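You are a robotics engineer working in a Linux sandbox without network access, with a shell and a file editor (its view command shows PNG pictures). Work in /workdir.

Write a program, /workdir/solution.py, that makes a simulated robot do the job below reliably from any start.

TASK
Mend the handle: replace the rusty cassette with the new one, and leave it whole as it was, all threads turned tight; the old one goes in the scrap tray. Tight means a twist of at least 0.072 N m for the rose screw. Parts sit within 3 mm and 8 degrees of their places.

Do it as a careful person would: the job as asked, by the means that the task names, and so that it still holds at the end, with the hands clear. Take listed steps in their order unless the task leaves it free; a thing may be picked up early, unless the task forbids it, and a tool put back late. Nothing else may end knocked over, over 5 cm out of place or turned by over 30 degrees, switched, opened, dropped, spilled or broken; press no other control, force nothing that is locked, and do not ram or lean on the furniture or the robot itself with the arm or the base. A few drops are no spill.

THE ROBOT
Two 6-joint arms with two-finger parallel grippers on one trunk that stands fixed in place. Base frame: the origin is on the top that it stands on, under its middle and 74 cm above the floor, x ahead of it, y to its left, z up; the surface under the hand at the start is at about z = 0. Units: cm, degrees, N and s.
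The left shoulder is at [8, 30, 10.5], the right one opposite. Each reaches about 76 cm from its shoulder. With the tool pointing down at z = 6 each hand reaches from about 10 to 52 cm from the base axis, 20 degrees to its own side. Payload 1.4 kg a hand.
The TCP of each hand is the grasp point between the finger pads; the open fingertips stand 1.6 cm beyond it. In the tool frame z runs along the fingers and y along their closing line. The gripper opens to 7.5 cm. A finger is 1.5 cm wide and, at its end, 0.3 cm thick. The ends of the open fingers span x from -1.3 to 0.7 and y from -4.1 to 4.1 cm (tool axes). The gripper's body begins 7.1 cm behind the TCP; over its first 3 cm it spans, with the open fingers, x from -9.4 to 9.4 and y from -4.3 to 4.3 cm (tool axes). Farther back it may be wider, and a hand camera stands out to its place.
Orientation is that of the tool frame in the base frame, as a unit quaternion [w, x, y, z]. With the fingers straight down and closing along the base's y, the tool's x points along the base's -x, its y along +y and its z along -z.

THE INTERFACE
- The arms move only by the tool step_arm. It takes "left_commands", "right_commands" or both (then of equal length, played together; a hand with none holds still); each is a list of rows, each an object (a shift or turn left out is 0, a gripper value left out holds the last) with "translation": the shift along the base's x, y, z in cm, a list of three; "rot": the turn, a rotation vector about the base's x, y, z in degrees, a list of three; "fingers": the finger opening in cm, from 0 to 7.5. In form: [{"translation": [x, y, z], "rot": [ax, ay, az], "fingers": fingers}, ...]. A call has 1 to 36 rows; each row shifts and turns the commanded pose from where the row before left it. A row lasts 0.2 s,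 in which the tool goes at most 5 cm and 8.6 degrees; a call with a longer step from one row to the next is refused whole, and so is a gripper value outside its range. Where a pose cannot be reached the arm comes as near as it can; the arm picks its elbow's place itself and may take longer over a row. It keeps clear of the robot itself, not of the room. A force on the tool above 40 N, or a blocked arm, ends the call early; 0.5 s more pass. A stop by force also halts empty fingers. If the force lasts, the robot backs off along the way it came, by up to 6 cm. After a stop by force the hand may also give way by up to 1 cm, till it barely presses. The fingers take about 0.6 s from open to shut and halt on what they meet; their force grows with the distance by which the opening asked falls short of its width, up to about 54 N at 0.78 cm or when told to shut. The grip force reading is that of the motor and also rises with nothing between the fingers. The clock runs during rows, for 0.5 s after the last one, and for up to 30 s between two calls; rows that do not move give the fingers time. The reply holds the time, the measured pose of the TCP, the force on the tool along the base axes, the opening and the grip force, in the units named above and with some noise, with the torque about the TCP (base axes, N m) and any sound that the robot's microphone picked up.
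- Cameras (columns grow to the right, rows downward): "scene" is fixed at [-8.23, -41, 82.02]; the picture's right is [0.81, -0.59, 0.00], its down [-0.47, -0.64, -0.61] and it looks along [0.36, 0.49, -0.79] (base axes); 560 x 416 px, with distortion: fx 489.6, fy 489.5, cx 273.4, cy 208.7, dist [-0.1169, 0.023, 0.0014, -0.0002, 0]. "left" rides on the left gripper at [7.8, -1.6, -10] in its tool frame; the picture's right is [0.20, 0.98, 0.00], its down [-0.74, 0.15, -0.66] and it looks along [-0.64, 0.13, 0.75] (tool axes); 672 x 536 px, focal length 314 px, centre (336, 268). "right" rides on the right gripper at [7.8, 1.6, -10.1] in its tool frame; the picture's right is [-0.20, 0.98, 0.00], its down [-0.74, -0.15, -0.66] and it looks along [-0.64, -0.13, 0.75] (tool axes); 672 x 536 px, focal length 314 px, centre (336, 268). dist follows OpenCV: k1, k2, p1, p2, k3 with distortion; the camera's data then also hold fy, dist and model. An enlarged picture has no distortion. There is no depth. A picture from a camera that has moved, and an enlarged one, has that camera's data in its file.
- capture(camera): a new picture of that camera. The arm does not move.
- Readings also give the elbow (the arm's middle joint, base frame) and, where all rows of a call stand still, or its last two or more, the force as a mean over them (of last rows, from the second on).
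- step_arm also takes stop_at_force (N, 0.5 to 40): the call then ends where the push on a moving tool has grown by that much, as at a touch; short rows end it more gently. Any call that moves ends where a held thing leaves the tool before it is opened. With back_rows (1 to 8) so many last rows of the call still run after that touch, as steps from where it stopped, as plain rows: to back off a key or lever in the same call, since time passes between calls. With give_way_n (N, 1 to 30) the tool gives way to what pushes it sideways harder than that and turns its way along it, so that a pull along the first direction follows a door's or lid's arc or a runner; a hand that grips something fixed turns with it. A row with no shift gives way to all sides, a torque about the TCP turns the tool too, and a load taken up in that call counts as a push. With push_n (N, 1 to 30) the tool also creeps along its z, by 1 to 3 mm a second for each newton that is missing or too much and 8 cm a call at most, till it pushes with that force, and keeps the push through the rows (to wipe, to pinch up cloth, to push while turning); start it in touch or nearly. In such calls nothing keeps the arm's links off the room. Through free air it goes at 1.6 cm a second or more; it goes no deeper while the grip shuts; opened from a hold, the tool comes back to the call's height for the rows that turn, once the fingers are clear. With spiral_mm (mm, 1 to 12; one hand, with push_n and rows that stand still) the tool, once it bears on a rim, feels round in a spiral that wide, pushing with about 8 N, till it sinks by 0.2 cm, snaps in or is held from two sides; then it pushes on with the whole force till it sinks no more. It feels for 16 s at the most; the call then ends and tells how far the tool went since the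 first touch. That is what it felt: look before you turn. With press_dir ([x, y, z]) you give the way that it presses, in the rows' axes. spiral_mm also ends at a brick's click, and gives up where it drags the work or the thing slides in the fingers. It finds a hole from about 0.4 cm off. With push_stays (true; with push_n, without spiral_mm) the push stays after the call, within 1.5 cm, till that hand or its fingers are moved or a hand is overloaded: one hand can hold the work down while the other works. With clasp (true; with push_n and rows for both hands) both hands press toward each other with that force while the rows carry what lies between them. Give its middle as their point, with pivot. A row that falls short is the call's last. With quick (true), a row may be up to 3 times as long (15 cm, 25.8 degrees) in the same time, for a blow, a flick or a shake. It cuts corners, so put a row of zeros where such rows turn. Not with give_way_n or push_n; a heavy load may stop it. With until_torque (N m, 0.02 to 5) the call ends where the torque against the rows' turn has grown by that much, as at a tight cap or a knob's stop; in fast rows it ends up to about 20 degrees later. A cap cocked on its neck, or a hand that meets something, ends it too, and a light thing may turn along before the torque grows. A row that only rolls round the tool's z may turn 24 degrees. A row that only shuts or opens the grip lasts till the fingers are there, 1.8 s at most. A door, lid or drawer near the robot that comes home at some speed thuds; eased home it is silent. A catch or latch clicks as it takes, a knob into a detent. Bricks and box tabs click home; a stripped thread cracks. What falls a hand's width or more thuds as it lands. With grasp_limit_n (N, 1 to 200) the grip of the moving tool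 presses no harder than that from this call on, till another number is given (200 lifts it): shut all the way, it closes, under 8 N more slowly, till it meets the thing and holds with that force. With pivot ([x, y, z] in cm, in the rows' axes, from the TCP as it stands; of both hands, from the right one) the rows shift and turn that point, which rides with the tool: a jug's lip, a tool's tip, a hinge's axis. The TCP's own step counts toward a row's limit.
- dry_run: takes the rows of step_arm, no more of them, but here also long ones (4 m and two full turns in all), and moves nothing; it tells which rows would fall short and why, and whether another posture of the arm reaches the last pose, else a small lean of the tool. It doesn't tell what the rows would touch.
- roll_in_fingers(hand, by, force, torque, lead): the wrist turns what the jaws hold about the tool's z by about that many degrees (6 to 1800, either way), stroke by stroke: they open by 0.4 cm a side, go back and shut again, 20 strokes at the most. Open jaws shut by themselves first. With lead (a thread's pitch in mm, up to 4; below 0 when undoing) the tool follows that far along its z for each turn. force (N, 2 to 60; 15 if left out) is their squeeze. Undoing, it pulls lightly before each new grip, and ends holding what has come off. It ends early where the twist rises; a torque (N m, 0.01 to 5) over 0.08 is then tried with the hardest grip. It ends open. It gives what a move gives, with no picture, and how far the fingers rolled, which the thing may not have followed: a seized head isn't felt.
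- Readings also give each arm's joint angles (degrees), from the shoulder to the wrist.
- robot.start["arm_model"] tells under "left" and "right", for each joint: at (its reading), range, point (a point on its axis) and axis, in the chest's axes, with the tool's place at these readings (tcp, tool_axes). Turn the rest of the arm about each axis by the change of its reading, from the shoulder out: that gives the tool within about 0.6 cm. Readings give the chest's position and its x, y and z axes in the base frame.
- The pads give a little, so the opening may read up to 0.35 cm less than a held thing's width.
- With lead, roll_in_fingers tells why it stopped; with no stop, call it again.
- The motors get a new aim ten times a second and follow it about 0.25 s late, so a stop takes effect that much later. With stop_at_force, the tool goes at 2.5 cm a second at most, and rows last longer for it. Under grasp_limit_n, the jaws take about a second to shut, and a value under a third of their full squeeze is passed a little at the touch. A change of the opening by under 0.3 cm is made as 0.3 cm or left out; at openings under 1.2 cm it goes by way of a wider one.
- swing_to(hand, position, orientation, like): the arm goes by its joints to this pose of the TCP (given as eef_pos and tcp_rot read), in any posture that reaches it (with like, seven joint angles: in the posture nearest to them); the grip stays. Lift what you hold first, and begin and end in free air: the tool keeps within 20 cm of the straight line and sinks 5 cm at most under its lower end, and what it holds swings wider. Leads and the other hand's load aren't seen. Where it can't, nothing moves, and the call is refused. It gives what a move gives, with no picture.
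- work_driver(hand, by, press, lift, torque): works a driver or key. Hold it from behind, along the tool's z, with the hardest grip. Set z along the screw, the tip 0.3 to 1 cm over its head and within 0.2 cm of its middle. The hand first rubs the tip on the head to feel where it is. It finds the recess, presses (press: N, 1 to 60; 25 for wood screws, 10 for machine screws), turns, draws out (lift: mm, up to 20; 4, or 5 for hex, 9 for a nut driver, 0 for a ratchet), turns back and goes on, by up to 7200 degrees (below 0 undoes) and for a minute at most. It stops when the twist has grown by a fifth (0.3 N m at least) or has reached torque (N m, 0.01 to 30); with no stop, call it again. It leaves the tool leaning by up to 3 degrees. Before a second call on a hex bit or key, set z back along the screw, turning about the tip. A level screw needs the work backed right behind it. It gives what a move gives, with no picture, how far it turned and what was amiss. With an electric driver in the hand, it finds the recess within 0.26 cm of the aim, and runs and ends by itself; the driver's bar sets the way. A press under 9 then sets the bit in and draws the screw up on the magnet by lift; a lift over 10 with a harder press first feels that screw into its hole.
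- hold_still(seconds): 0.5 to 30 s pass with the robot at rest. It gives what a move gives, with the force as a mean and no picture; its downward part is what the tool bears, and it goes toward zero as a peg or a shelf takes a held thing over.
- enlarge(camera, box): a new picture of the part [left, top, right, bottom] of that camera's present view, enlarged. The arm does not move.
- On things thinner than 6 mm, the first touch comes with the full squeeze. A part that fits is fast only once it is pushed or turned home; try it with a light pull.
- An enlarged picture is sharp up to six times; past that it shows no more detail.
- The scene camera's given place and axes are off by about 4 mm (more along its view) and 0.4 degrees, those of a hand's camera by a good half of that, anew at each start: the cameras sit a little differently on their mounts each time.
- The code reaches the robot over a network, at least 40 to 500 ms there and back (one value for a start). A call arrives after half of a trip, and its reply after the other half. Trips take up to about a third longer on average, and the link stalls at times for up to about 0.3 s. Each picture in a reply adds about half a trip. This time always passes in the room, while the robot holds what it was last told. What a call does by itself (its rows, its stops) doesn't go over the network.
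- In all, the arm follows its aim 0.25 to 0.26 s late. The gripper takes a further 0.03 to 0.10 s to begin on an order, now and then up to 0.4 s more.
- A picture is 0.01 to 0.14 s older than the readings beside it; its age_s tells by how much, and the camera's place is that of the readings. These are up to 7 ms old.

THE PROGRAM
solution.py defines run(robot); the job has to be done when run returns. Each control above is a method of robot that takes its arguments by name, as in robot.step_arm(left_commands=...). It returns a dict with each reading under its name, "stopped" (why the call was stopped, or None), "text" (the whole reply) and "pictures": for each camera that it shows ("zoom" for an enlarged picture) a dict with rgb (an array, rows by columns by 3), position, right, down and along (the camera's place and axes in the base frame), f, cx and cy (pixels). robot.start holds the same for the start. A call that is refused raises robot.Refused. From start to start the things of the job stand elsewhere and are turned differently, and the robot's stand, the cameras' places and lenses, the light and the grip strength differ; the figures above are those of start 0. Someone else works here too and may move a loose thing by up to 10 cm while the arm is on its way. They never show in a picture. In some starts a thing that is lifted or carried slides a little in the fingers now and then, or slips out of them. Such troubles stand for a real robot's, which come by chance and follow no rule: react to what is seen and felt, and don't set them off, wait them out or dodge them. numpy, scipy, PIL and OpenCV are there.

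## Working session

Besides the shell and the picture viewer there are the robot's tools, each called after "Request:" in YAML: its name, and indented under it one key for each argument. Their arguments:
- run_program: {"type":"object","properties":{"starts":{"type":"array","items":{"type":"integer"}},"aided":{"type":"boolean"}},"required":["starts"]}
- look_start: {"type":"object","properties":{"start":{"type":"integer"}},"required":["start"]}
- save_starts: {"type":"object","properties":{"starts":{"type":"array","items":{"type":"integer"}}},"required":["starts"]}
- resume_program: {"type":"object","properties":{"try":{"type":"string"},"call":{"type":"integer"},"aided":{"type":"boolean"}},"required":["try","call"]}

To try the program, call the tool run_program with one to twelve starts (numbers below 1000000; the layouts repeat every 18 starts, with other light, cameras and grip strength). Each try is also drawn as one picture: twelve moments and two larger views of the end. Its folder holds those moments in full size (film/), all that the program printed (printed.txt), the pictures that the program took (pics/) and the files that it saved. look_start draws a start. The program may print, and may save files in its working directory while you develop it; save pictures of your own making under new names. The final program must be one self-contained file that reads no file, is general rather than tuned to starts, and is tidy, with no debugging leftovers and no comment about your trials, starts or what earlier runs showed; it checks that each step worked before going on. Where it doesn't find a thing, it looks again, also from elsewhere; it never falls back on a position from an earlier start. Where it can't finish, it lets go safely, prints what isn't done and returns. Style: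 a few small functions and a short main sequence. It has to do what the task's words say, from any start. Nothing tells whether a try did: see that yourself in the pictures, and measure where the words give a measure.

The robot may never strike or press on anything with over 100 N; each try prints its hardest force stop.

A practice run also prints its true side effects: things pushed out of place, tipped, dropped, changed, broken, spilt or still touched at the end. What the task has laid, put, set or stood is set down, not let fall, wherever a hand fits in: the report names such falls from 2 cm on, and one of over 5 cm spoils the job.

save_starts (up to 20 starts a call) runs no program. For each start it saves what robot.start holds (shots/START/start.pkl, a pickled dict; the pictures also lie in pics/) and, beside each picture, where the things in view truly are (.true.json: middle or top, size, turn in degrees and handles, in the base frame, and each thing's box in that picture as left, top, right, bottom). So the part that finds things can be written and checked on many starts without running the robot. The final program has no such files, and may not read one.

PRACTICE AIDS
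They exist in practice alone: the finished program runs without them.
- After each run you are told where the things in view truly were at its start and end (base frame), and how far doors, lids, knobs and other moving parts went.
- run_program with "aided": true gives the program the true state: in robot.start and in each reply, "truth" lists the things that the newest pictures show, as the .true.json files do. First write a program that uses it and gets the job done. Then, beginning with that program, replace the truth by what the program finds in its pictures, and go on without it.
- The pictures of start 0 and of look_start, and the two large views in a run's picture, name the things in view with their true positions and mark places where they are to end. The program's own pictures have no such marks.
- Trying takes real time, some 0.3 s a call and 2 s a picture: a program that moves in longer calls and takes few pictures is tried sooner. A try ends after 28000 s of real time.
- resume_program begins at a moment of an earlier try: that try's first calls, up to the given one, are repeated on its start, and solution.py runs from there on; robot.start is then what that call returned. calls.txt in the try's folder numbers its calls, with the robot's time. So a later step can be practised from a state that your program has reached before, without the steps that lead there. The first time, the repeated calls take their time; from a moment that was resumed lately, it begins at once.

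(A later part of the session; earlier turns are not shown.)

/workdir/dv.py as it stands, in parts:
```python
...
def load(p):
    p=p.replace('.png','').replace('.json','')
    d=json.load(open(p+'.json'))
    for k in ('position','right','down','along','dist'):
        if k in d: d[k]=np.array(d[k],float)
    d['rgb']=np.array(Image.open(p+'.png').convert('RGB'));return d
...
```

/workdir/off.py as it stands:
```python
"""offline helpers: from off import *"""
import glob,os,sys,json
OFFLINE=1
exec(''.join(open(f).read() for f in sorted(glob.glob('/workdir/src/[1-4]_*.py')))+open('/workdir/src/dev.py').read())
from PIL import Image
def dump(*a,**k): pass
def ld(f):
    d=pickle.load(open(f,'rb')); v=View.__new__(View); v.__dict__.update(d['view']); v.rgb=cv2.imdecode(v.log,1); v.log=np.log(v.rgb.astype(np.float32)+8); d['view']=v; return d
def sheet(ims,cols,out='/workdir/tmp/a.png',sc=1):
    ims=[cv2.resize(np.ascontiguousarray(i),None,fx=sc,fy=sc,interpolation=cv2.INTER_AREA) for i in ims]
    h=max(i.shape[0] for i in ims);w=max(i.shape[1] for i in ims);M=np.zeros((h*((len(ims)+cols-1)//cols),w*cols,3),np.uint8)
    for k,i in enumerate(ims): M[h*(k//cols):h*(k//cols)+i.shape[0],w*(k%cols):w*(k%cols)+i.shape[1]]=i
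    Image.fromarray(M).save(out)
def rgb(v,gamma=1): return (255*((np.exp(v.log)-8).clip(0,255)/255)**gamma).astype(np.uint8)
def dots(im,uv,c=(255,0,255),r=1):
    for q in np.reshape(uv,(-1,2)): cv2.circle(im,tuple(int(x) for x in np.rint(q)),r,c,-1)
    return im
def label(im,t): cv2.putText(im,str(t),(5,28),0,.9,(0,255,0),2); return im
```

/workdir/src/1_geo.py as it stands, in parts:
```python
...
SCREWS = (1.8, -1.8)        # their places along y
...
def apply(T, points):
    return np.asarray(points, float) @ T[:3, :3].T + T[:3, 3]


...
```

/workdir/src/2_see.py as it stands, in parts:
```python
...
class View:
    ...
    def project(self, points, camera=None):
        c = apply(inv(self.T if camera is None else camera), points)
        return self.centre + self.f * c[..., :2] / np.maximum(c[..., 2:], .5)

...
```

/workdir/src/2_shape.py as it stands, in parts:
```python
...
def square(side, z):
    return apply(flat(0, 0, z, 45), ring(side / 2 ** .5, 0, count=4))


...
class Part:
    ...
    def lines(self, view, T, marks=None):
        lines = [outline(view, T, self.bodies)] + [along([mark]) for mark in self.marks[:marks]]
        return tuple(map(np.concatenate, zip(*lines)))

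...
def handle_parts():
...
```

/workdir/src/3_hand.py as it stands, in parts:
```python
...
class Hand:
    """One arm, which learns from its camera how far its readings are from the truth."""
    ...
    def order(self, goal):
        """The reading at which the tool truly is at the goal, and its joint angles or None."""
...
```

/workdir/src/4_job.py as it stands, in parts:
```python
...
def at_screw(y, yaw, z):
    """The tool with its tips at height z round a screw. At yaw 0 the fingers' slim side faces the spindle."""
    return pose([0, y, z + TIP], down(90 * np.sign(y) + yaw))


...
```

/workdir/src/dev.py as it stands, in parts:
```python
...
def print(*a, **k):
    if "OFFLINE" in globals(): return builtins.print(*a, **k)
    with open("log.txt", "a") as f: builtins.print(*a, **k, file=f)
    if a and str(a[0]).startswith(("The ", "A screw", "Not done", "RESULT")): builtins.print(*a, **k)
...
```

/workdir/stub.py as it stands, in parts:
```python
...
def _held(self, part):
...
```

```bash
cd /workdir && awk '/=== STEP 5/,0' runs/034_start110/log.txt | head -32 | cut -c1-190; echo; awk '/=== STEP 7/,0' runs/034_start118/log.txt | cut -c1-170 | (head -8; echo ...; grep -B14 -A12 -m1 "A screw")
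```

```text
=== STEP 5 bring after call 49 t 69.3
PLAN cover right yaw 15 lean 0 69.3 call 49
   door right 4 of 4 1.2 [-0.   -0.08  0.05] [ 0.03 -0.1  -0.15]
   see cover [0.  0.  3.5] 0 -> [-0.01  0.   -0.  ] [-0.1  0.4 -0. ] 0.9 | err [-0.  0. -0.] -0 
   lowered [ 0.4 -0.7 -0.8] [-0.   -0.08  0.06] [ 0.08  0.1  -0.09]
   gripped 5.4 [-0.79 -0.28  0.16] [0.05 0.04 0.  ]
   HEARD pop at 87.8
   lifted 5.34 [-0.6  0.2 -1.5] [-0.11  0.03  0.19]
   to [-4.   7.   3.5] 30 yaw 45 87.8 call 61
   door right 4 of 4 1.6 [ 0.07 -0.05 -0.02] [-0.2  -0.08  0.07]
   see cover [-3.93  7.09  6.93] 30 -> None 0.3 | err None [([29.1, -15.4, 6.9], -62.0, 1)]
   stop: stopped in row 4 (right hand): the force on the tool changed by as much as was a [-3.97  6.96  7.34]
   lowered [-1.3 -0.4  0.4] [ 0.03 -0.04  1.34] [ 0.07 -0.09  0.21]
   stop: stopped in row 2 (right hand): the force on the tool changed by as much as was a [-4.    6.96  7.33]
   lowered [-0.3 -0.1 -0.3] [-0.   -0.04  1.33] [ 0.07 -0.09  0.31]
   stop: stopped in row 3 (right hand): the force on the tool changed by as much as was a [-4.06  6.93  7.33]
   lowered [-0.4  0.   0.3] [-0.06 -0.07  1.33] [0.03 0.02 0.31]
The cover: something is in the way down.
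   to [-4.   7.   3.5] 0 yaw 15 102.2 call 73
   door right 4 of 4 1.6 [-0.03  0.07 -0.01] [0.   0.01 0.1 ]
   see cover [-3.99  7.06  7.06] -0 -> None 0.26 | err None [([29.0, -15.4, 7.0], -92.0, 0)]
   stop: stopped in row 4 (right hand): the force on the tool changed by as much as was a [-4.01  6.95  7.31]
   lowered [-0.2 -0.7 -0.7] [-0.01 -0.05  1.31] [0.   0.19 0.04]
   stop: stopped in row 2 (right hand): the force on the tool changed by as much as was a [-4.05  6.93  7.31]
   lowered [-1.  -0.7  0.3] [-0.05 -0.07  1.31] [-0.14  0.4   0.04]
   stop: stopped in row 3 (right hand): the force on the tool changed by as much as was a [-4.14  6.92  7.29]
   lowered [-0.1 -0.5 -0.3] [-0.14 -0.08  1.29] [-0.03  0.41  0.16]
The cover: something is in the way down.
   to [-4.   7.   3.5] 60 yaw 75 114.6 call 83
   door right 3 of 3 2.7 [ 0.05 -0.08 -0.06] [-0.19 -0.01 -0.05]
   see cover [-3.73  7.    6.88] 60 -> None 0.27 | err None [([29.3, -15.5, 6.9], -32.0, 0)]
   stop: stopped in row 4 (right hand): the force on the tool changed by as much as was a [-4.13  7.06  7.28]

  | back [-0.    0.03  0.01] [0.7 0.  0. ]=== STEP 7 tries after call 141 t 294.0
SCREW -1.8 right -8.0 88.0 294.0 call 141
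   door right 3 of 3 2.0 [0.02 0.1  0.02] [ 0.22 -0.06  0.04]
   stop: stopped in row 5 (right hand): the force on the tool changed by as much as was a [-0.09 -1.85  7.  ]
   touch [-0.4  0.3  1.4] [-0.09 -1.85  7.  ]
  | back [-0.07 -0.01  0.04] [ 0.  -1.1 -0.5]   door right 2 of 2 0.3 [ 0.03 -0.01  0.02] [-0.02 -0.06 -0.02]
     [ 0.09 -0.04  0.09] 5.4 [-1.9 -1.1  1.1] -0.03 0.72 321.9
  | back [ 0.   -0.25  0.02] [ 0.7 -0.9 -0.8]   stop: , approached as far as the arm can: row 1 (row 1: joint 6 at its end (1 is at the shoulder); short by 0.3 cm and 1.0
...
   stop: , approached as far as the arm can: row 1 (row 1: joint 6 at its end (1 is at the shoulder); short by 0.5 cm and 1.0 degrees) [ 0.28 -2.04  8.22]
   door right 2 of 2 0.1 [ 0.   -0.01  0.  ] [-0.01  0.    0.01]
   stop: , approached as far as the arm can: row 1 (row 1: joint 6 at its end (1 is at the shoulder); short by 0.5 cm and 1.0 degrees) [ 0.22 -2.09  8.23]
   stop: , approached as far as the arm can: row 1 (row 1: joint 6 at its end (1 is at the shoulder); short by 0.4 cm and 1.0 degrees) [ 0.11 -2.08  8.22]
   stop: , approached as far as the arm can: row 2 (row 2: joint 6 at its end (1 is at the shoulder); short by 0.6 cm and 1.0 degrees) [ 0.08 -2.07  7.56]
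     [ 0.08 -0.27  0.55] 5.41 [-0.1  0.2  0.7] 0.1 1.43 480.6
   stop: , approached as far as the arm can: row 5 (row 5: joint 6 at its end (1 is at the shoulder); short by 0.5 cm and 0.0 degrees) [ 0.03 -2.22  8.03]
  | back [ 0.03 -0.42 -0.17] [0.3 0.3 0.1]   stop: , approached as far as the arm can: row 1 (row 1: joint 6 at its end (1 is at the shoulder); short by 0.4 cm and 1.0 de
   stop: , approached as far as the arm can: row 1 (row 1: joint 6 at its end (1 is at the shoulder); short by 0.5 cm and 1.0 degrees) [ 0.08 -2.09  8.17]
   door right 2 of 2 0.9 [ 0.01  0.01 -0.01] [ 0.01 -0.    0.02]
   stop: , approached as far as the arm can: row 1 (row 1: joint 6 at its end (1 is at the shoulder); short by 0.4 cm and 1.0 degrees) [ 0.09 -2.07  8.17]
   stop: , approached as far as the arm can: row 1 (row 1: joint 6 at its end (1 is at the shoulder); short by 0.3 cm and 1.0 degrees) [ 0.15 -2.04  8.21]
   stop: , approached as far as the arm can: row 2 (row 2: joint 6 at its end (1 is at the shoulder); short by 0.7 cm and 1.0 degrees) [ 0.09 -2.03  7.61]
     [ 0.09 -0.23  0.6 ] 5.41 [ 0.3 -0.6  0.6] 0.08 1.43 493.8
A screw: the fingers have lost the screw.
Not done, as a screw could not be turned: undo the second screw, lift off the plate, scrap the rusty cassette, fit the new cassette, fit the plate, tighten the first scre
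RESULT ended 505.4
```

```bash
cd /workdir && cat > ins.py <<'E'
import sys,re
for d in sys.argv[1:]:
    print('==',d); L=open(d+'/log.txt').read().split('\n'); buf=[]
    for i,l in enumerate(L):
        if l.startswith('PLAN plate') or l.startswith('   to [0.  0.  4.5]') : buf.append(l[:50])
        if re.match(r'   (line up|entered|see plate|lifted|gripped|lowered|stop|HEARD)|hanging|entered|truly|PROVOKE|The ',l): buf.append(l)
        if l.startswith('truly') and L[i-1].startswith('HEADS 6.2'):
            m=re.findall(r'\(\[([^\]]*)\], (\d+), ([\d.]+)',l)
            bad=any(x[1]!='0' for x in m[2:])
            if bad or 'all' in d:
                k=max(j for j,x in enumerate(buf) if x.startswith('PLAN plate'))
                for x in buf[k:]: print(re.sub(r'\s+',' ',x.replace('array','').replace('0.0,','0,'))[:175])
                print('--')
                if any(int(x[1])>60 for x in m[2:]): break
            buf=[]
E
python3 ins.py runs/034_start112 runs/034_start116 runs/034_start119
```

```text
== runs/034_start112
PLAN plate left yaw -75 lean 14 711.7 call 349
 see plate [-6.61 14.52 3.74] -45 -> [ 0.35 -0.13 -0.21] [-0.3 -0.5 0.1] 0.95 | err [ 0.1 -0. 0. ] -0 
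 lowered [-0.1 0.6 0.5] [-0.09 0.06 -0.08] [-0.25 -0.12 -0.11]
 gripped 4.85 [-0.3 0.07 -0.17] [-0.03 0.01 -0.03]
 lifted 4.85 [0.6 0.3 0.6] [ 0.08 -0.14 -0.02]
 to [0. 0. 4.5] 0 yaw -30 736.0 call 361
 see plate [0.01 0.22 9.33] -0 -> [ 0.01 -0.02 -0.02] [-0.1 -0.3 0.1] 0.82 | err [0. 0. 0.1] -0 
 lowered [-0.1 0.2 -0.4] [-0.02 -0.03 0.15] [-0.29 -0.01 0.37]
 line up 2.14 [-0.05 0.05] [0.17 0.03] -3.6 [-0.1 0.2 -0.4]
hanging [([0, 0, 4.0], 0, 3.5, -90.0), ([0, 0, 7.0], 0, 6.6, -89.0), ([0, 1.9, 6.3], 0, 4.9), ([0.2, -1.8, 6.4], 0, 4.9)] [-0.1 0.2 -0.4]
 line up 2.16 [ 0.07 -0.07] [ 0.1 -0.1] -0.4 [ 0.5 -1.2 -0.6]
hanging [([0, 0, 4.0], 0, 3.5, -90.0), ([0, 0, 7.0], 0, 6.6, -92.0), ([0.1, 1.8, 6.4], 0, 4.9), ([0.1, -1.8, 6.4], 0, 4.9)] [ 0.5 -1.2 -0.6]
 line up 2.15 [-0. -0.02] [-0.03 -0.05] 0.4 [ 1.2 -1.7 -1.5]
hanging [([0, 0, 4.0], 0, 3.5, -90.0), ([0, 0, 7.0], 0, 6.6, -93.0), ([0.1, 1.8, 6.3], 0, 4.9), ([0.1, -1.8, 6.3], 0, 4.9)] [ 1.2 -1.7 -1.5]
 lowered [ 0.1 -0.5 -0.1] [0.06 0.02 0.02] [-0.26 -0.26 -0.13]
 line up 0.91 [0.07 0.05] [0.1 0. ] -0.4 [ 0.1 -0.5 -0.1]
hanging [([0, 0, 4.0], 0, 3.5, -90.0), ([0, 0, 5.8], 1, 5.3, -93.0), ([0.1, 1.8, 5.1], 1, 3.7), ([0.1, -1.8, 5.2], 1, 3.7)] [ 0.1 -0.5 -0.1]
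 line up 0.96 [0.02 0.05] [-0. 0.03] 0.4 [-0.3 0.9 -0.8]
hanging [([0, 0, 4.0], 0, 3.5, -90.0), ([0, 0, 5.8], 1, 5.4, -93.0), ([0.1, 1.8, 5.2], 1, 3.7), ([0.1, -1.8, 5.2], 1, 3.7)] [-0.3 0.9 -0.8]
 entered [-0. 0.03 0.61] [([ 0.07, -0.02, 0. ]), ([-0.23, -0.25, 0. ])] [ 0. -0.2 0.1]
entered [([0, 0, 4.0], 0, 3.5, -91.0), ([0, 0, 5.5], 1, 5.1, -93.0), ([0, 1.8, 4.8], 1, 3.4), ([-0.2, -1.9, 4.9], 6, 3.4)] [ 0. -0.2 0.1]
 lowered [ 0.5 -1.1 3.6] [0.01 0.02 0.03] [ 0.27 0.17 -0.37]
 see plate [0. 0. 4.5] 0 -> [-0.1 -0.01 0.05] [-0.1 0.2 -3.3] 0.79 | err [-0.1 -0. 0.1] -0 
truly [([0, 0, 4.0], 0, 3.5, -91.0), ([0, 0, 4.9], 0, 4.5, -93.0), ([0, 1.8, 4.7], 0, 3.3, -40.0), ([-0.3, -1.9, 4.7], 10, 3.2, -34.0)] [ 1.6 -0.8 0.4]
--
PLAN plate right yaw 42 lean 0 781.2 call 405
 see plate [-0.1 -0.01 4.55] -3 -> [ 0.13 0.03 -0.02] [ 0.1 0.2 -0.2] 0.84 | err [0. 0. 0.] -1 
 lowered [-0.7 -0.3 0.7] [0.17 0.09 0.16] [-0.17 0.2 -0.02]
 gripped 4.85 [-0.23 -0.24 -0.02] [0.02 0.04 0.04]
 stop: stopped in row 3 (right hand): the force on the tool changed by as much as was a [0.06 0.06 6.86]
 lifted 4.85 [ 0. 0.1 -1. ] [ 0. -0.03 0.03]
 to [0. 0. 4.5] 0 yaw 45 805.7 call 416
 see plate [ 0.17 -0.1 9.4 ] -1 -> [-0.04 -0.08 0.1 ] [-3.1 1.4 1.4] 0.82 | err [0. 0. 0.2] 0 
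 lowered [ 0.4 0.5 -0.2] [-0. 0.02 0.05] [-0.11 0.07 0.12]
 line up 2.07 [-0.08 -0.02] [nan nan] nan [ 0.4 0.5 -0.2]
hanging [([0, 0, 4.0], 0, 3.5, -95.0), ([0, 0, 6.9], 0, 6.5, -90.0), ([-0.1, 1.8, 6.3], 0, 4.8), ([0.4, -2.4, 6.5], 23, 5.0)] [ 0.4 0.5 -0.2]
 lowered [-0.9 0.1 -0.7] [0.02 0.05 0.08] [-0.2 -0.03 0.14]
 line up 1.01 [-0.05 -0.02] [nan nan] nan [-0.9 0.1 -0.7]
hanging [([0, 0, 4.0], 0, 3.5, -95.0), ([0, 0, 5.9], 0, 5.5, -90.0), ([-0.1, 1.8, 5.2], 0, 3.8), ([0.4, -2.4, 5.5], 23, 3.9)] [-0.9 0.1 -0.7]
 entered [-0.01 -0.01 0.62] [([-0.18, 0.03, 0. ]), ([nan, nan, nan])] [-0.8 0.4 -0.3]
entered [([0, 0, 4.0], 0, 3.5, -95.0), ([0, 0, 5.5], 0, 5.0, -90.0), ([-0.1, 1.7, 4.9], 9, 3.4), ([0.5, -2.4, 5.1], 23, 3.5)] [-0.8 0.4 -0.3]
 stop: stopped in row 3 (right hand): the force on the tool changed by as much as was a [-0.04 -0.09 6.49]
 lowered [-1.5 -0.1 -0.5] [-0.04 -0.07 0.18] [-0.09 -0.03 0.09]
 see plate [0. 0. 4.5] 0 -> [-0.07 0.04 0.04] [-0. 0.4 0.3] 0.78 | err [-0.1 0. 0. ] 0 
truly [([0, 0, 4.0], 0, 3.5, -94.0), ([0, 0, 4.9], 0, 4.5, -91.0), ([-0.1, 1.7, 4.9], 12, 3.4, -38.0), ([2.6, -3.3, 3.8], 84, 3.1, -116.0)] [0.9 0.6 0.8]
--
== runs/034_start116
PLAN plate left yaw -30 lean 0 577.7 call 329
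 see plate [-6.49 14.53 3.53] -225 -> [-0.02 -0.03 -0. ] [ 0.1 -0. -0.2] 0.95 | err [0.1 0. 0. ] 0 
 lowered [ 1.2 -0.1 0. ] [ 0.02 -0.08 0.03] [-0.15 0.13 -0.14]
 gripped 4.87 [0.44 0.01 0.84] [-0.05 -0.11 0.01]
 lifted 4.87 [ 0.4 -0.4 -1.1] [-0.18 -0.02 0.07]
 to [0. 0. 4.5] 0 yaw -165 589.4 call 340
 see plate [-0.05 -0.02 9.29] 0 -> [ 0.04 0.06 -0.04] [ 0.2 -0.3 -0.2] 0.83 | err [-0. 0. 0.1] 0 
 lowered [-0.5 -0.7 -0.4] [-0.09 0.01 0.04] [-0.11 -0.11 -0.13]
 line up 1.97 [-0.1 0.05] [-0. 0.05] -1.6 [-0.5 -0.7 -0.4]
hanging [([0, 0, 4.0], 0, 3.5, 90.0), ([0, 0, 6.9], 0, 6.4, -90.0), ([0, 1.8, 6.2], 0, 4.8), ([0.1, -1.8, 6.2], 0, 4.7)] [-0.5 -0.7 -0.4]
 line up 1.98 [0.02 0.03] [-0. 0.03] 0.4 [ 1. -0.8 -0.4]
hanging [([0, 0, 4.0], 0, 3.5, 90.0), ([0, 0, 6.9], 0, 6.5, -92.0), ([0, 1.7, 6.2], 0, 4.8), ([0, -1.8, 6.2], 0, 4.8)] [ 1. -0.8 -0.4]
 lowered [ 0.4 0.1 -0.3] [0.03 0.03 0.21] [ 0.12 0.02 -0.4 ]
 line up 1.13 [0.02 0. ] [-0. -0.02] 0.4 [ 0.4 0.1 -0.3]
hanging [([0, 0, 4.0], 0, 3.5, 90.0), ([0, 0, 6.0], 0, 5.6, -92.0), ([0.1, 1.8, 5.4], 0, 3.9), ([0, -1.8, 5.4], 0, 3.9)] [ 0.4 0.1 -0.3]
 entered [-0.03 -0.02 0.64] [([-0.3, 0.2, 0. ]), ([-0.1 , -0.02, 0. ])] [ 0.4 1. -1.1]
entered [([0, 0, 4.0], 0, 3.5, 90.0), ([0, 0, 5.5], 0, 5.1, -92.0), ([-0.1, 1.9, 4.9], 3, 3.4), ([0, -1.8, 4.8], 0, 3.4)] [ 0.4 1. -1.1]
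 lowered [-0.4 -0.5 2.2] [-0.03 -0. 0.03] [-0.13 0.11 -0.4 ]
 see plate [0. 0. 4.5] 0 -> [-0.01 0.02 0.16] [-0.2 -0.1 -1.8] 0.68 | err [-0. 0. 0.2] -1 
truly [([0, 0, 4.0], 0, 3.5, 89.0), ([0, 0, 4.9], 0, 4.5, -91.0), ([0.2, 1.9, 4.9], 17, 3.4, 18.0), ([0, -1.8, 4.7], 0, 3.3, -47.0)] [-1.2 -0.3 -0.1]
--
== runs/034_start119
PLAN plate right yaw 90 lean 0 603.2 call 317
 see plate [-6.43 -5.52 3.57] 45 -> [ 0.05 -0.05 -0.01] [-0.1 0. 0. ] 0.98 | err [ 0.1 -0.1 0.1] -0 
 lowered [ 0.7 -0.2 -0.4] [-0.12 -0.05 -0.01] [ 0.13 -0.03 0.21]
 gripped 4.84 [-0.02 -0.81 0.06] [-0.15 0.02 -0. ]
 lifted 4.84 [ 0.6 -0.5 -0.6] [-0.11 0.05 0.11]
 to [0. 0. 4.5] 0 yaw 45 616.1 call 328
 see plate [0.08 0.14 9.21] -0 -> [-0.05 -0.02 0.01] [-0.2 0. 0.3] 0.83 | err [0. 0. 0.] 0 
 lowered [-0.3 0.2 0.4] [0.01 0.03 0.24] [ 0.05 -0.12 -0.14]
 line up 2.28 [-0.03 0.1 ] [-0.18 -0.05] 2.4 [-0.3 0.2 0.4]
hanging [([0, 0, 4.0], 0, 3.5, 94.0), ([0, 0, 7.1], 0, 6.7, -90.0), ([0, 1.9, 6.5], 0, 5.0), ([-0.2, -1.8, 6.5], 0, 5.0)] [-0.3 0.2 0.4]
 line up 2.27 [-0.08 0.08] [-0.05 -0.07] -0.4 [-1.4 -0.9 -0.6]
hanging [([0, 0, 4.0], 0, 3.5, 94.0), ([0, 0, 7.1], 0, 6.7, -88.0), ([-0.1, 1.8, 6.5], 0, 5.0), ([-0.1, -1.9, 6.5], 0, 5.0)] [-1.4 -0.9 -0.6]
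 line up 2.26 [-0.03 0. ] [-0.03 -0.12] 0.0 [-1.5 -0.3 -1.1]
hanging [([0, 0, 4.0], 0, 3.5, 94.0), ([0, 0, 7.1], 0, 6.7, -88.0), ([-0.1, 1.8, 6.5], 0, 5.0), ([-0.1, -1.9, 6.5], 0, 5.0)] [-1.5 -0.3 -1.1]
 line up 2.36 [-0.03 0.08] [-0.03 -0.07] 0.0 [-1.5 -0.6 -1.9]
hanging [([0, 0, 4.0], 0, 3.5, 94.0), ([0, 0, 7.2], 0, 6.8, -88.0), ([-0.1, 1.9, 6.6], 0, 5.1), ([-0.1, -1.9, 6.6], 0, 5.1)] [-1.5 -0.6 -1.9]
 lowered [-0.6 0.8 0.3] [0.01 0.01 0.18] [ 0.01 0.26 -0.27]
 line up 1.08 [-0.05 0.1 ] [-0.08 -0.05] 0.4 [-0.6 0.8 0.3]
hanging [([0, 0, 4.0], 0, 3.5, 94.0), ([0, 0, 6.0], 1, 5.5, -89.0), ([-0.1, 1.9, 5.3], 1, 3.8), ([-0.1, -1.9, 5.3], 1, 3.9)] [-0.6 0.8 0.3]
 line up 1.11 [-0.05 0.05] [-0.05 -0.07] 0.0 [-2.1 -1.2 -0.5]
hanging [([0, 0, 4.0], 0, 3.5, 94.0), ([0, 0, 6.0], 1, 5.5, -88.0), ([-0.1, 1.9, 5.3], 1, 3.9), ([-0.1, -1.9, 5.3], 1, 3.9)] [-2.1 -1.2 -0.5]
 line up 1.15 [-0.03 0.05] [-0.03 -0.07] 0.0 [-2.5 -1.8 -1.1]
hanging [([0, 0, 4.0], 0, 3.5, 94.0), ([0, 0, 6.0], 1, 5.6, -88.0), ([-0.1, 1.9, 5.4], 1, 3.9), ([-0.1, -1.9, 5.4], 1, 3.9)] [-2.5 -1.8 -1.1]
 entered [-0.02 -0.03 0.64] [([0.07, 0.05, 0. ]), ([0.07, 0.1 , 0. ])] [-1.5 -0.6 -0.1]
entered [([0, 0, 4.0], 0, 3.5, 93.0), ([0, 0, 5.5], 1, 5.0, -88.0), ([0, 1.8, 4.8], 1, 3.4), ([0.1, -1.7, 5.0], 8, 3.4)] [-1.5 -0.6 -0.1]
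 lowered [0. 0.4 4.8] [-0.03 -0.03 0.06] [-0.24 0.27 0.1 ]
 see plate [0. 0. 4.5] 0 -> [-0. -0.05 0.01] [-0.2 0.1 1.1] 0.84 | err [-0. -0. 0.] -1 
truly [([0, 0, 4.0], 0, 3.5, 93.0), ([0, 0, 4.9], 0, 4.5, -88.0), ([0, 1.8, 4.7], 0, 3.3, 37.0), ([0.2, -1.9, 4.9], 16, 3.3, -100.0)] [ 0.6 0.7 -1. ]
--
```

```bash
cd /workdir && cat > ins2.py <<'E'
import sys,re
for d in sys.argv[1:]:
    L=open(d+'/log.txt').read().split('\n'); lu=None; prov=''
    for i,l in enumerate(L):
        if l.startswith('   to [0.  0.  4.5]'): yaw=l.split('yaw')[1].split()[0]; prov=''
        if l.startswith('PROVOKE'): prov=l[8:20]
        if l.startswith('   line up'): lu=l
        if l.startswith('   entered'): en=l; tr=L[i+1]
        if l.startswith('truly') and L[i-1].startswith('HEADS 6.2'):
            m=re.findall(r'\(\[([^\]]*)\], (\d+), ([\d.]+), ([-\d.]+)',l)
            if any(int(x[1])>60 for x in m[2:]): break
            e=re.findall(r'\(\[([^\]]*)\], (\d+), ([\d.]+)',tr)
            f=lambda s:' '.join(f'{float(x):5.2f}' for x in re.findall(r'-?\d+\.?\d*|nan',s))
            a=re.findall(r'\[([^\[\]]*)\]',lu); b=re.findall(r'\[([^\[\]]*)\]',en)
            print(d[-3:],f'{yaw:>4}',lu.split()[2][:4].ljust(4),f(a[0]),'|',f(a[1]),'| ent',f(b[0])[-5:],f(b[1])[:11],'|',f(b[2])[:11],'| t',e[2][1],e[3][1],'->',m[2][1],m[3][1],'cas',round((float(m[0][3])+45)%90-45),prov)
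E
python3 ins2.py runs/032_start14 runs/034_start1{08,09,11,12,13,14,15,16,17,19}
```

```text
t14   45 0.97 -0.05  0.05 | -0.03 -0.05 | ent  0.42 -0.00  0.05 | -0.00  0.05 | t 0 0 -> 0 0 cas 0 
t14   30 1.09 -0.00 -0.05 | -0.00 -0.02 | ent  0.46 -0.03  0.03 | -0.03  0.03 | t 0 0 -> 0 0 cas 0 
t14   30 1.02  0.05  0.00 |  0.02  0.00 | ent  0.66  0.10  0.03 |  0.10  0.10 | t 3 1 -> 0 0 cas 2 
t14   30 1.0  -0.03 -0.02 | -0.03  0.00 | ent  0.46  0.05  0.00 |  0.05  0.00 | t 0 0 -> 0 0 cas 2 
108   45 0.94 -0.00  0.05 | -0.05  0.00 | ent  0.46 -0.03  0.00 | -0.03  0.03 | t 0 0 -> 0 0 cas 0 
108   45 0.94 -0.00  0.03 | -0.00  0.03 | ent  0.46 -0.00 -0.02 |  0.02  0.00 | t 0 0 -> 0 0 cas 0 
108   45 1.02 -0.00  0.00 | -0.00  0.05 | ent  0.48  0.02 -0.12 |  0.02 -0.10 | t 0 0 -> 0 0 cas 0 [ 0.04 -0.18
109 -165 0.96 -0.00  0.03 |  0.02  0.00 | ent  0.51 -0.00  0.03 | -0.00  0.00 | t 0 0 -> 0 0 cas 0 
109 -165 0.97 -0.00 -0.02 | -0.00  0.00 | ent  0.50 -0.03  0.03 | -0.03  0.00 | t 0 0 -> 0 0 cas 0 
109 -165 0.87 -0.00  0.00 |  0.02  0.00 | ent  0.53 -0.20 -0.05 | -0.23 -0.10 | t 0 0 -> 0 0 cas 0 [-0.22 -0.09
111   45 0.95 -0.03  0.00 | -0.03  0.00 | ent  0.55  0.07  0.00 |  0.07  0.00 | t 0 0 -> 0 0 cas 0 
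111   45 0.85  0.02 -0.02 |  0.05  0.00 | ent  0.49  0.02 -0.05 |  0.02 -0.05 | t 0 0 -> 0 0 cas -1 
111   45 1.02  0.02 -0.02 | -0.00 -0.02 | ent  0.53 -0.08  0.00 |  0.42  0.00 | t 0 13 -> 0 16 cas -3 [-0.19 -0.09
111   45 0.92 -0.03 -0.05 | -0.00 -0.05 | ent  0.60   nan   nan | -0.38  0.25 | t 2 8 -> 0 9 cas -2 
111   45 0.97 -0.08 -0.02 | -0.08  0.10 | ent  0.45  0.07  0.00 |  0.05  0.00 | t 0 0 -> 0 0 cas -1 
112  -30 0.96  0.02  0.05 | -0.00  0.03 | ent  0.61  0.07 -0.02 | -0.23 -0.25 | t 1 6 -> 0 10 cas -1 
113    0 0.97  0.05  0.03 |  0.02 -0.05 | ent  0.40  0.02  0.00 |  0.02  0.00 | t 0 0 -> 0 0 cas 0 
113    0 1.02 -0.03  0.00 | -0.05  0.03 | ent  0.47  0.02 -0.02 |  0.02 -0.02 | t 0 0 -> 0 0 cas 0 
113    0 1.07 -0.00 -0.02 |  0.02  0.05 | ent  0.56  0.15  0.00 |  0.15 -0.02 | t 0 0 -> 0 0 cas 0 [0.15 0.03 0
114    0 1.0   0.02  0.05 |  0.05 -0.02 | ent  0.51 -0.03  0.00 | -0.03  0.03 | t 0 0 -> 0 0 cas 0 
114    0 1.06  0.05  0.03 |  0.02  0.00 | ent  0.51 -0.00  0.00 | -0.00  0.00 | t 0 0 -> 0 0 cas 0 
114    0 1.0  -0.00  0.03 | -0.00  0.00 | ent  0.51  0.12 -0.12 |  0.12 -0.12 | t 0 0 -> 0 0 cas 0 [ 0.14 -0.17
115  -30 1.1   0.02  0.03 | -0.03 -0.05 | ent  0.61  0.02 -0.22 |  0.25  0.08 | t 6 3 -> 6 0 cas 0 
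115  -30 0.89  0.02 -0.02 |  0.02  0.00 | ent  0.46 -0.00 -0.02 | -0.00 -0.02 | t 0 0 -> 0 0 cas 0 
115  -30 1.0  -0.00  0.00 | -0.00  0.00 | ent  0.50  0.02 -0.10 |  0.02 -0.10 | t 0 0 -> 0 0 cas 0 
115  -30 1.09  0.02  0.00 | -0.03  0.03 | ent  0.69  0.10  0.05 | -0.28 -0.02 | t 6 4 -> 6 5 cas 0 [-0.19 -0.09
115  -30 1.02 -0.03 -0.07 | -0.05  0.08 | ent  0.51 -0.00  0.03 |  0.27 -0.07 | t 0 7 -> 0 0 cas 0 
116 -165 1.01 -0.03  0.03 | -0.00  0.00 | ent  0.38 -0.03  0.03 | -0.03  0.03 | t 0 0 -> 0 0 cas 0 
116 -165 1.13  0.02  0.00 | -0.00 -0.02 | ent  0.64 -0.30  0.20 | -0.10 -0.02 | t 3 0 -> 17 0 cas -1 
116   15 1.01 -0.03 -0.02 | -0.00  0.03 | ent  0.53 -0.03  0.05 | -0.03  0.03 | t 0 0 -> 0 0 cas -1 
116 -165 0.91 -0.00  0.03 | -0.00  0.00 | ent  0.48 -0.08 -0.07 | -0.10 -0.10 | t 0 0 -> 0 0 cas -1 [ 0.03 -0.23
117  -45 0.91  0.05  0.05 |  0.02 -0.02 | ent  0.34  0.05  0.00 |  0.05  0.00 | t 0 0 -> 0 0 cas 0 
117 -210 1.13  0.02  0.03 |  0.02  0.00 | ent  0.44 -0.05  0.00 | -0.05  0.00 | t 0 0 -> 0 0 cas 0 
117 -210 0.96 -0.00 -0.02 | -0.00  0.00 | ent  0.70 -0.43  0.20 | -0.38 -0.02 | t 8 5 -> 10 7 cas 4 [0.12 0.11 0
119  -30 1.03  0.02 -0.02 | -0.00 -0.02 | ent  0.45  0.05 -0.02 |  0.07 -0.02 | t 0 0 -> 0 0 cas 0 
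119   45 1.15 -0.03  0.05 | -0.03 -0.07 | ent  0.64  0.07  0.05 |  0.07  0.10 | t 1 8 -> 0 16 cas 3 
119   45 1.05 -0.03  0.00 | -0.00 -0.07 | ent  0.59 -0.13  0.23 | -0.03  0.13 | t 6 1 -> 0 0 cas 3 
119   45 0.98  0.02 -0.02 |  0.02 -0.02 | ent  0.47  0.05  0.05 |  0.07  0.08 | t 0 0 -> 0 0 cas 3 [0.15 0.   0
```

```bash
cd /workdir && cat > t1.py <<'E'
from off import *
ims=[]
for s in (112,116,119,115):
    fs=[f for f in sorted(glob.glob(f'runs/034_start{s}/d*_heads.pkl'))]
    ds=[ld(f) for f in fs]
    k=[i for i,d in enumerate(ds) if abs(d['top']-6.2)<1e-6]
    j=k[0] if s in(112,115) else k[2]
    for d in ds[j-1:j+2]:
        v=d['view']; im=rgb(v)
        dots(im,v.project(square(.8,8.3)),r=2); dots(im,v.project(square(.4,8.5)),(0,255,0),r=2)
        dots(im,v.project([[0,y,d['top']] for y in SCREWS]),r=2)
        ims.append(label(im,f"{s} {d['top']:.2f}"))
sheet(ims,3,sc=.6)
E
OMP_NUM_THREADS=1 python3 t1.py
```

```text
(no output)
```

View /workdir/tmp/a.png

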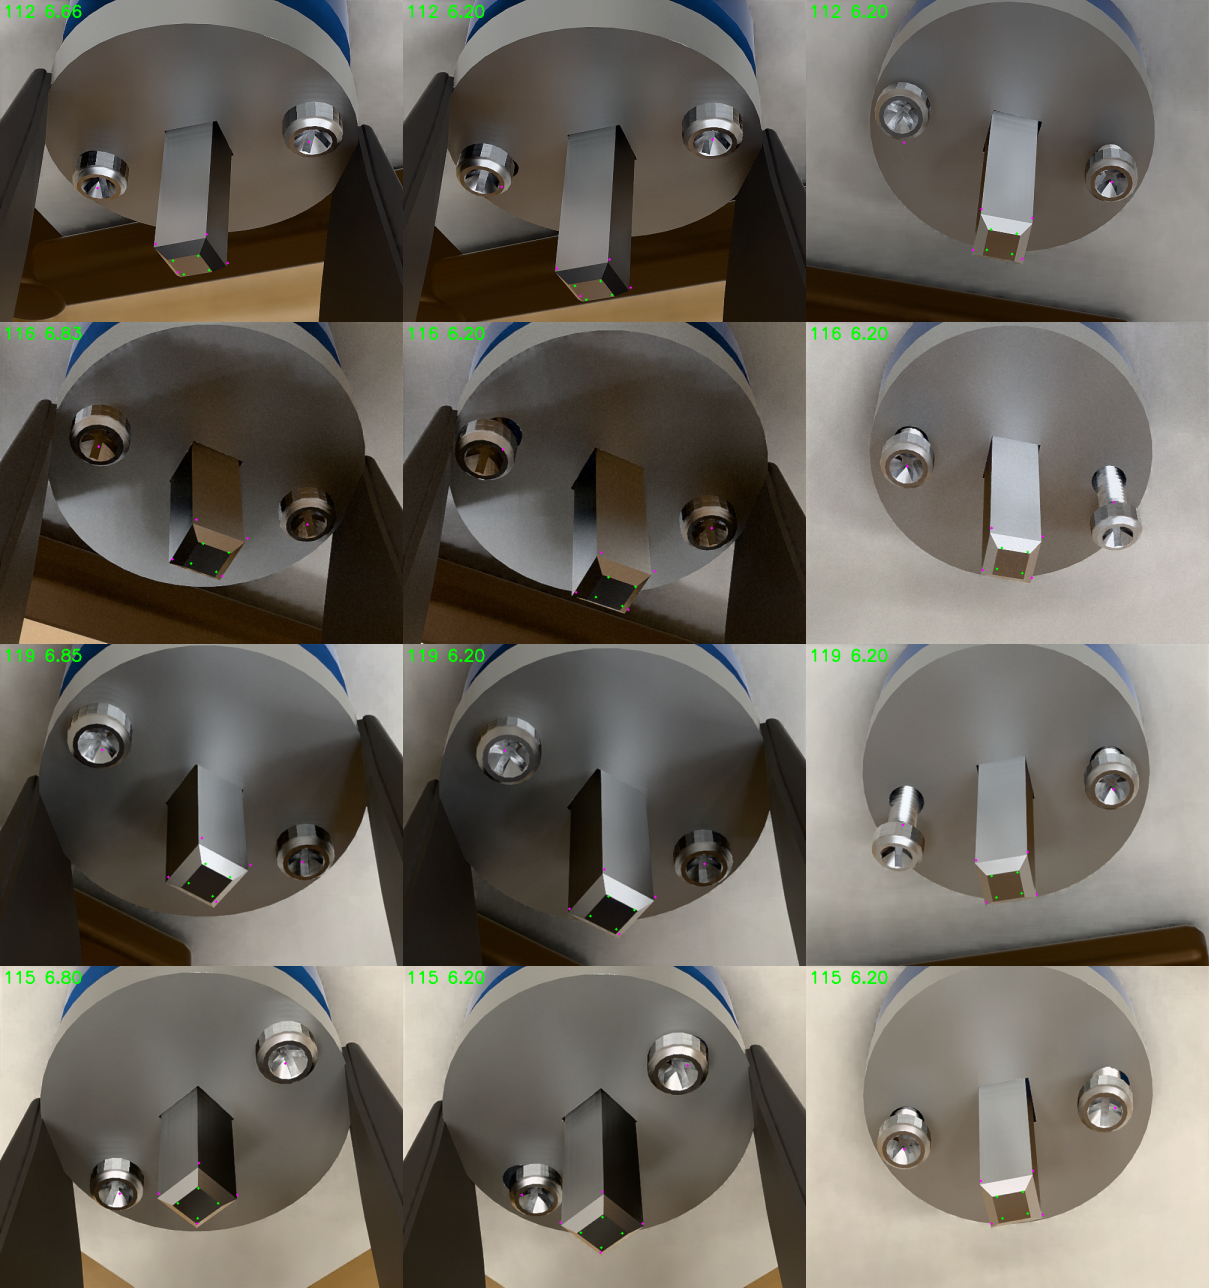

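```bash
cd /workdir && awk '/=== STEP 10/,/=== STEP 11/' runs/034_start117/log.txt | grep -v "   door\|stop:" | cut -c1-170 | head -40; echo; grep -B9 -A9 "The lever" runs/034_start108/log.txt | grep -v "   door\|stop:" | cut -c1-170; cat > t1.py <<'E'
from off import *
class R: start=pickle.load(open('runs/034_start118/start.pkl','rb'))
h=Hand(R,'right')
s=pickle.load(open('runs/034_start118/step07.pkl','rb')); h.__dict__.update(s['hands'][1])
for yaw in (-8,0,8):
  print([h.order(at_screw(-y,yaw,z))[1][5].round(1) for y,z in((2.52,6.6),(1.8,6.6),(1.8,5.3))],h.range[5],h.error[:6])
E
OMP_NUM_THREADS=1 python3 t1.py; grep -c "approached" runs/034_*/log.txt | tr '\n' ' '
```

```text
=== STEP 10 bring after call 288 t 648.3
PLAN new cassette right yaw -83 lean 0 648.3 call 288
   see new cassette [-2.1  -9.36  0.18] 67 -> [ 0.05  0.08 -0.08] [-0.2 -0.2 -0.1] 0.84 | err [-0.1  0.   0.1] 0 
   lowered [0.5 0.  0. ] [ 0.16 -0.03  0.06] [-0.07 -0.13 -0.15]
   gripped 4.72 [-0.13  0.01 -0.32] [-0.01  0.02 -0.03]
   lifted 4.72 [ 0.4  0.4 -0.6] [-0.2   0.11  0.25]
   to [0.  0.  3.5] -180 yaw 30 671.0 call 299
   see new cassette [-0.13 -0.2   9.45] -180 -> None 0.41 | err None [([32.8, -7.7, 9.7], -91.0, 12)]
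   lowered [-2.  -0.9 -0.9] [ 0.1  -0.06  4.62] [-0.31 -0.01  0.18]
   lowered [-0.9 -1.2 -1.4] [ 0.05 -0.02  4.61] [ 0.   -0.28  0.34]
   lowered [-0.8 -1.  -0.9] [ 0.07 -0.02  4.61] [-0.2   0.02  0.33]
The new cassette: something is in the way down.
   to [0.  0.  3.5] -180 yaw 30 691.8 call 311
   see new cassette [0.18 0.15 9.1 ] -180 -> None 0.4 | err None [([33.0, -7.3, 9.4], -90.0, 11)]
   lowered [-0.3 -0.3 -1.2] [0.05 0.02 4.64] [ 0.16 -0.26  0.01]
   lowered [-0.8 -0.6 -0.1] [ 0.07 -0.01  4.6 ] [ 0.13 -0.15  0.12]
   lowered [1.1 1.3 0.4] [0.06 0.01 4.6 ] [ 0.3  -0.35  0.35]
The new cassette: something is in the way down.
   to [0.  0.  3.5] -180 yaw 30 708.1 call 323
   see new cassette [ 0.04 -0.01  9.45] -180 -> [ 0.23  0.08 -0.31] [ 1.  -6.1  1.6] 0.46 | err [0.4 0.1 0.4] 3 
The new cassette: it has slid in the fingers.
   to [4.  7.  3.5] 90 yaw -62 714.3 call 328
   see new cassette [3.65 6.94 7.11] 90 -> [ 0.03 -0.07 -0.  ] [ 0.1 -0.4  0.4] 0.46 | err [ 0.1 -0.2  0.1] 3 
   lowered [-0.1  0.3  0.1] [-0.05  0.    0.04] [-0.1   0.41 -0.04]
   see new cassette [4.  7.  3.5] 90 -> [-0.18  0.37  0.15] [ 0.2  0.1 -3.3] 0.98 | err [-0.1  0.2  0.1] -0 
PLAN new cassette right yaw -213 lean 0 733.0 call 340
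   see new cassette [3.82 7.37 3.65] 87 -> [ 0.14 -0.18 -0.04] [-0.2 -0.1 -0. ] 0.97 | err [ 0.1 -0.   0.1] -0 
   lowered [ 0.1  0.1 -0.4] [0.   0.16 0.09] [ 0.33 -0.11 -0.07]
   gripped 4.76 [ 0.2  -0.19  0.  ] [ 0.07 -0.04  0.05]
   lifted 4.76 [ 0.   0.  -0.2] [0.13 0.04 0.12]
   to [0.  0.  3.5] 0 yaw 60 756.2 call 351
   see new cassette [ 0.05 -0.2   9.51] 0 -> [-0.   -0.02  0.06] [-0.  -0.4 -0.5] 0.88 | err [-0.1 -0.   0.2] -0 
   lowered [-0.4 -1.1 -0.7] [-0.    0.04  0.12] [ 0.14  0.16 -0.12]
   see new cassette [0.  0.  3.5] 0 -> [-0.12  0.06  0.16] [-0.1  0.1  0.3] 0.88 | err [-0.1  0.1  0.2] 0 
=== STEP 11 bring after call 363 t 776.5

   to [0.  0.  6.1] 0 yaw 90 1071.3 call 625
   see lever [ 0.   -0.08  9.33] -0 -> [0.04 0.48 0.05] [-0.7 -0.7  1.1] 0.71 | err [0.  0.4 0.9] 1 
   lowered [-0.4 -0.3 -1. ] [-0.1   0.01  2.61] [0.07 0.01 0.34]
   lowered [-0.2 -0.4  0.5] [-0.09 -0.02  2.61] [0.23 0.01 0.26]
   lowered [-0.6 -0.6  0.9] [-0.12 -0.08  2.59] [0.07 0.01 0.26]
The lever: something is in the way down.
   to [0.  0.  6.1] 0 yaw 89 1083.8 call 637
   see lever [0.09 0.16 9.27] -0 -> [-0.   -0.52 -0.01] [-0.8  0.1 -0.1] 0.73 | err [-0.  -0.1  0.8] 1 
   lowered [-0.8 -0.3  0.4] [ 0.01 -0.04  0.29] [ 0.21 -0.35 -0.08]
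   HEARD snap at 1093.0
   pressed [-0.9  3.3 28.3] [-0.1  -0.23 -0.33] 2.03
   see lever [0.  0.  6.1] 0 -> [0.01 0.05 0.02] [ 0.   0.2 -0.5] 0.94 | err [0.1 0.1 0. ] 1 
RESULT ended 1104.4
[np.float64(114.9), np.float64(116.2), np.float64(116.2)] [-118.  118.] [ 0.32 -0.17 -0.18 -1.91 -0.13  5.38]
[np.float64(106.4), np.float64(107.7), np.float64(107.7)] [-118.  118.] [ 0.32 -0.17 -0.18 -1.91 -0.13  5.38]
[np.float64(98.0), np.float64(99.3), np.float64(99.3)] [-118.  118.] [ 0.32 -0.17 -0.18 -1.91 -0.13  5.38]
runs/034_start108/log.txt:0 runs/034_start109/log.txt:0 runs/034_start110/log.txt:0 runs/034_start111/log.txt:0 runs/034_start112/log.txt:0 runs/034_start113/log.txt:0 runs/034_start114/log.txt:84 runs/034_start115/log.txt:0 runs/034_start116/log.txt:0 runs/034_start117/log.txt:0 runs/034_start118/log.txt:51 runs/034_start119/log.txt:0 
```

```bash
cd /workdir && cat > t1.py <<'E'
from off import *
P={p.name:p for p in handle_parts()}
ims=[]
for s,name,k in ((108,'lever',1),(108,'lever',2),(108,'lever',0),(110,'cover',0),(117,'new cassette',0),(117,'new cassette',2)):
    ds=[d for d in map(ld,sorted(glob.glob(f'runs/034_start{s}/d*_held.pkl'))) if d['part']==name]
    d=ds[k]; v=d['view']; im=rgb(v,.6); p=P[name]
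    dots(im,v.project(apply(d['T'],p.lines(v,d['T'])[0])),(0,255,0))
    if d['found'] is not None: dots(im,v.project(apply(d['found'],p.lines(v,d['found'])[0])))
    ims.append(label(im,f"{s} {name}"))
sheet(ims,3,sc=.7)
E
OMP_NUM_THREADS=1 python3 t1.py
```

```text
(no output)
```

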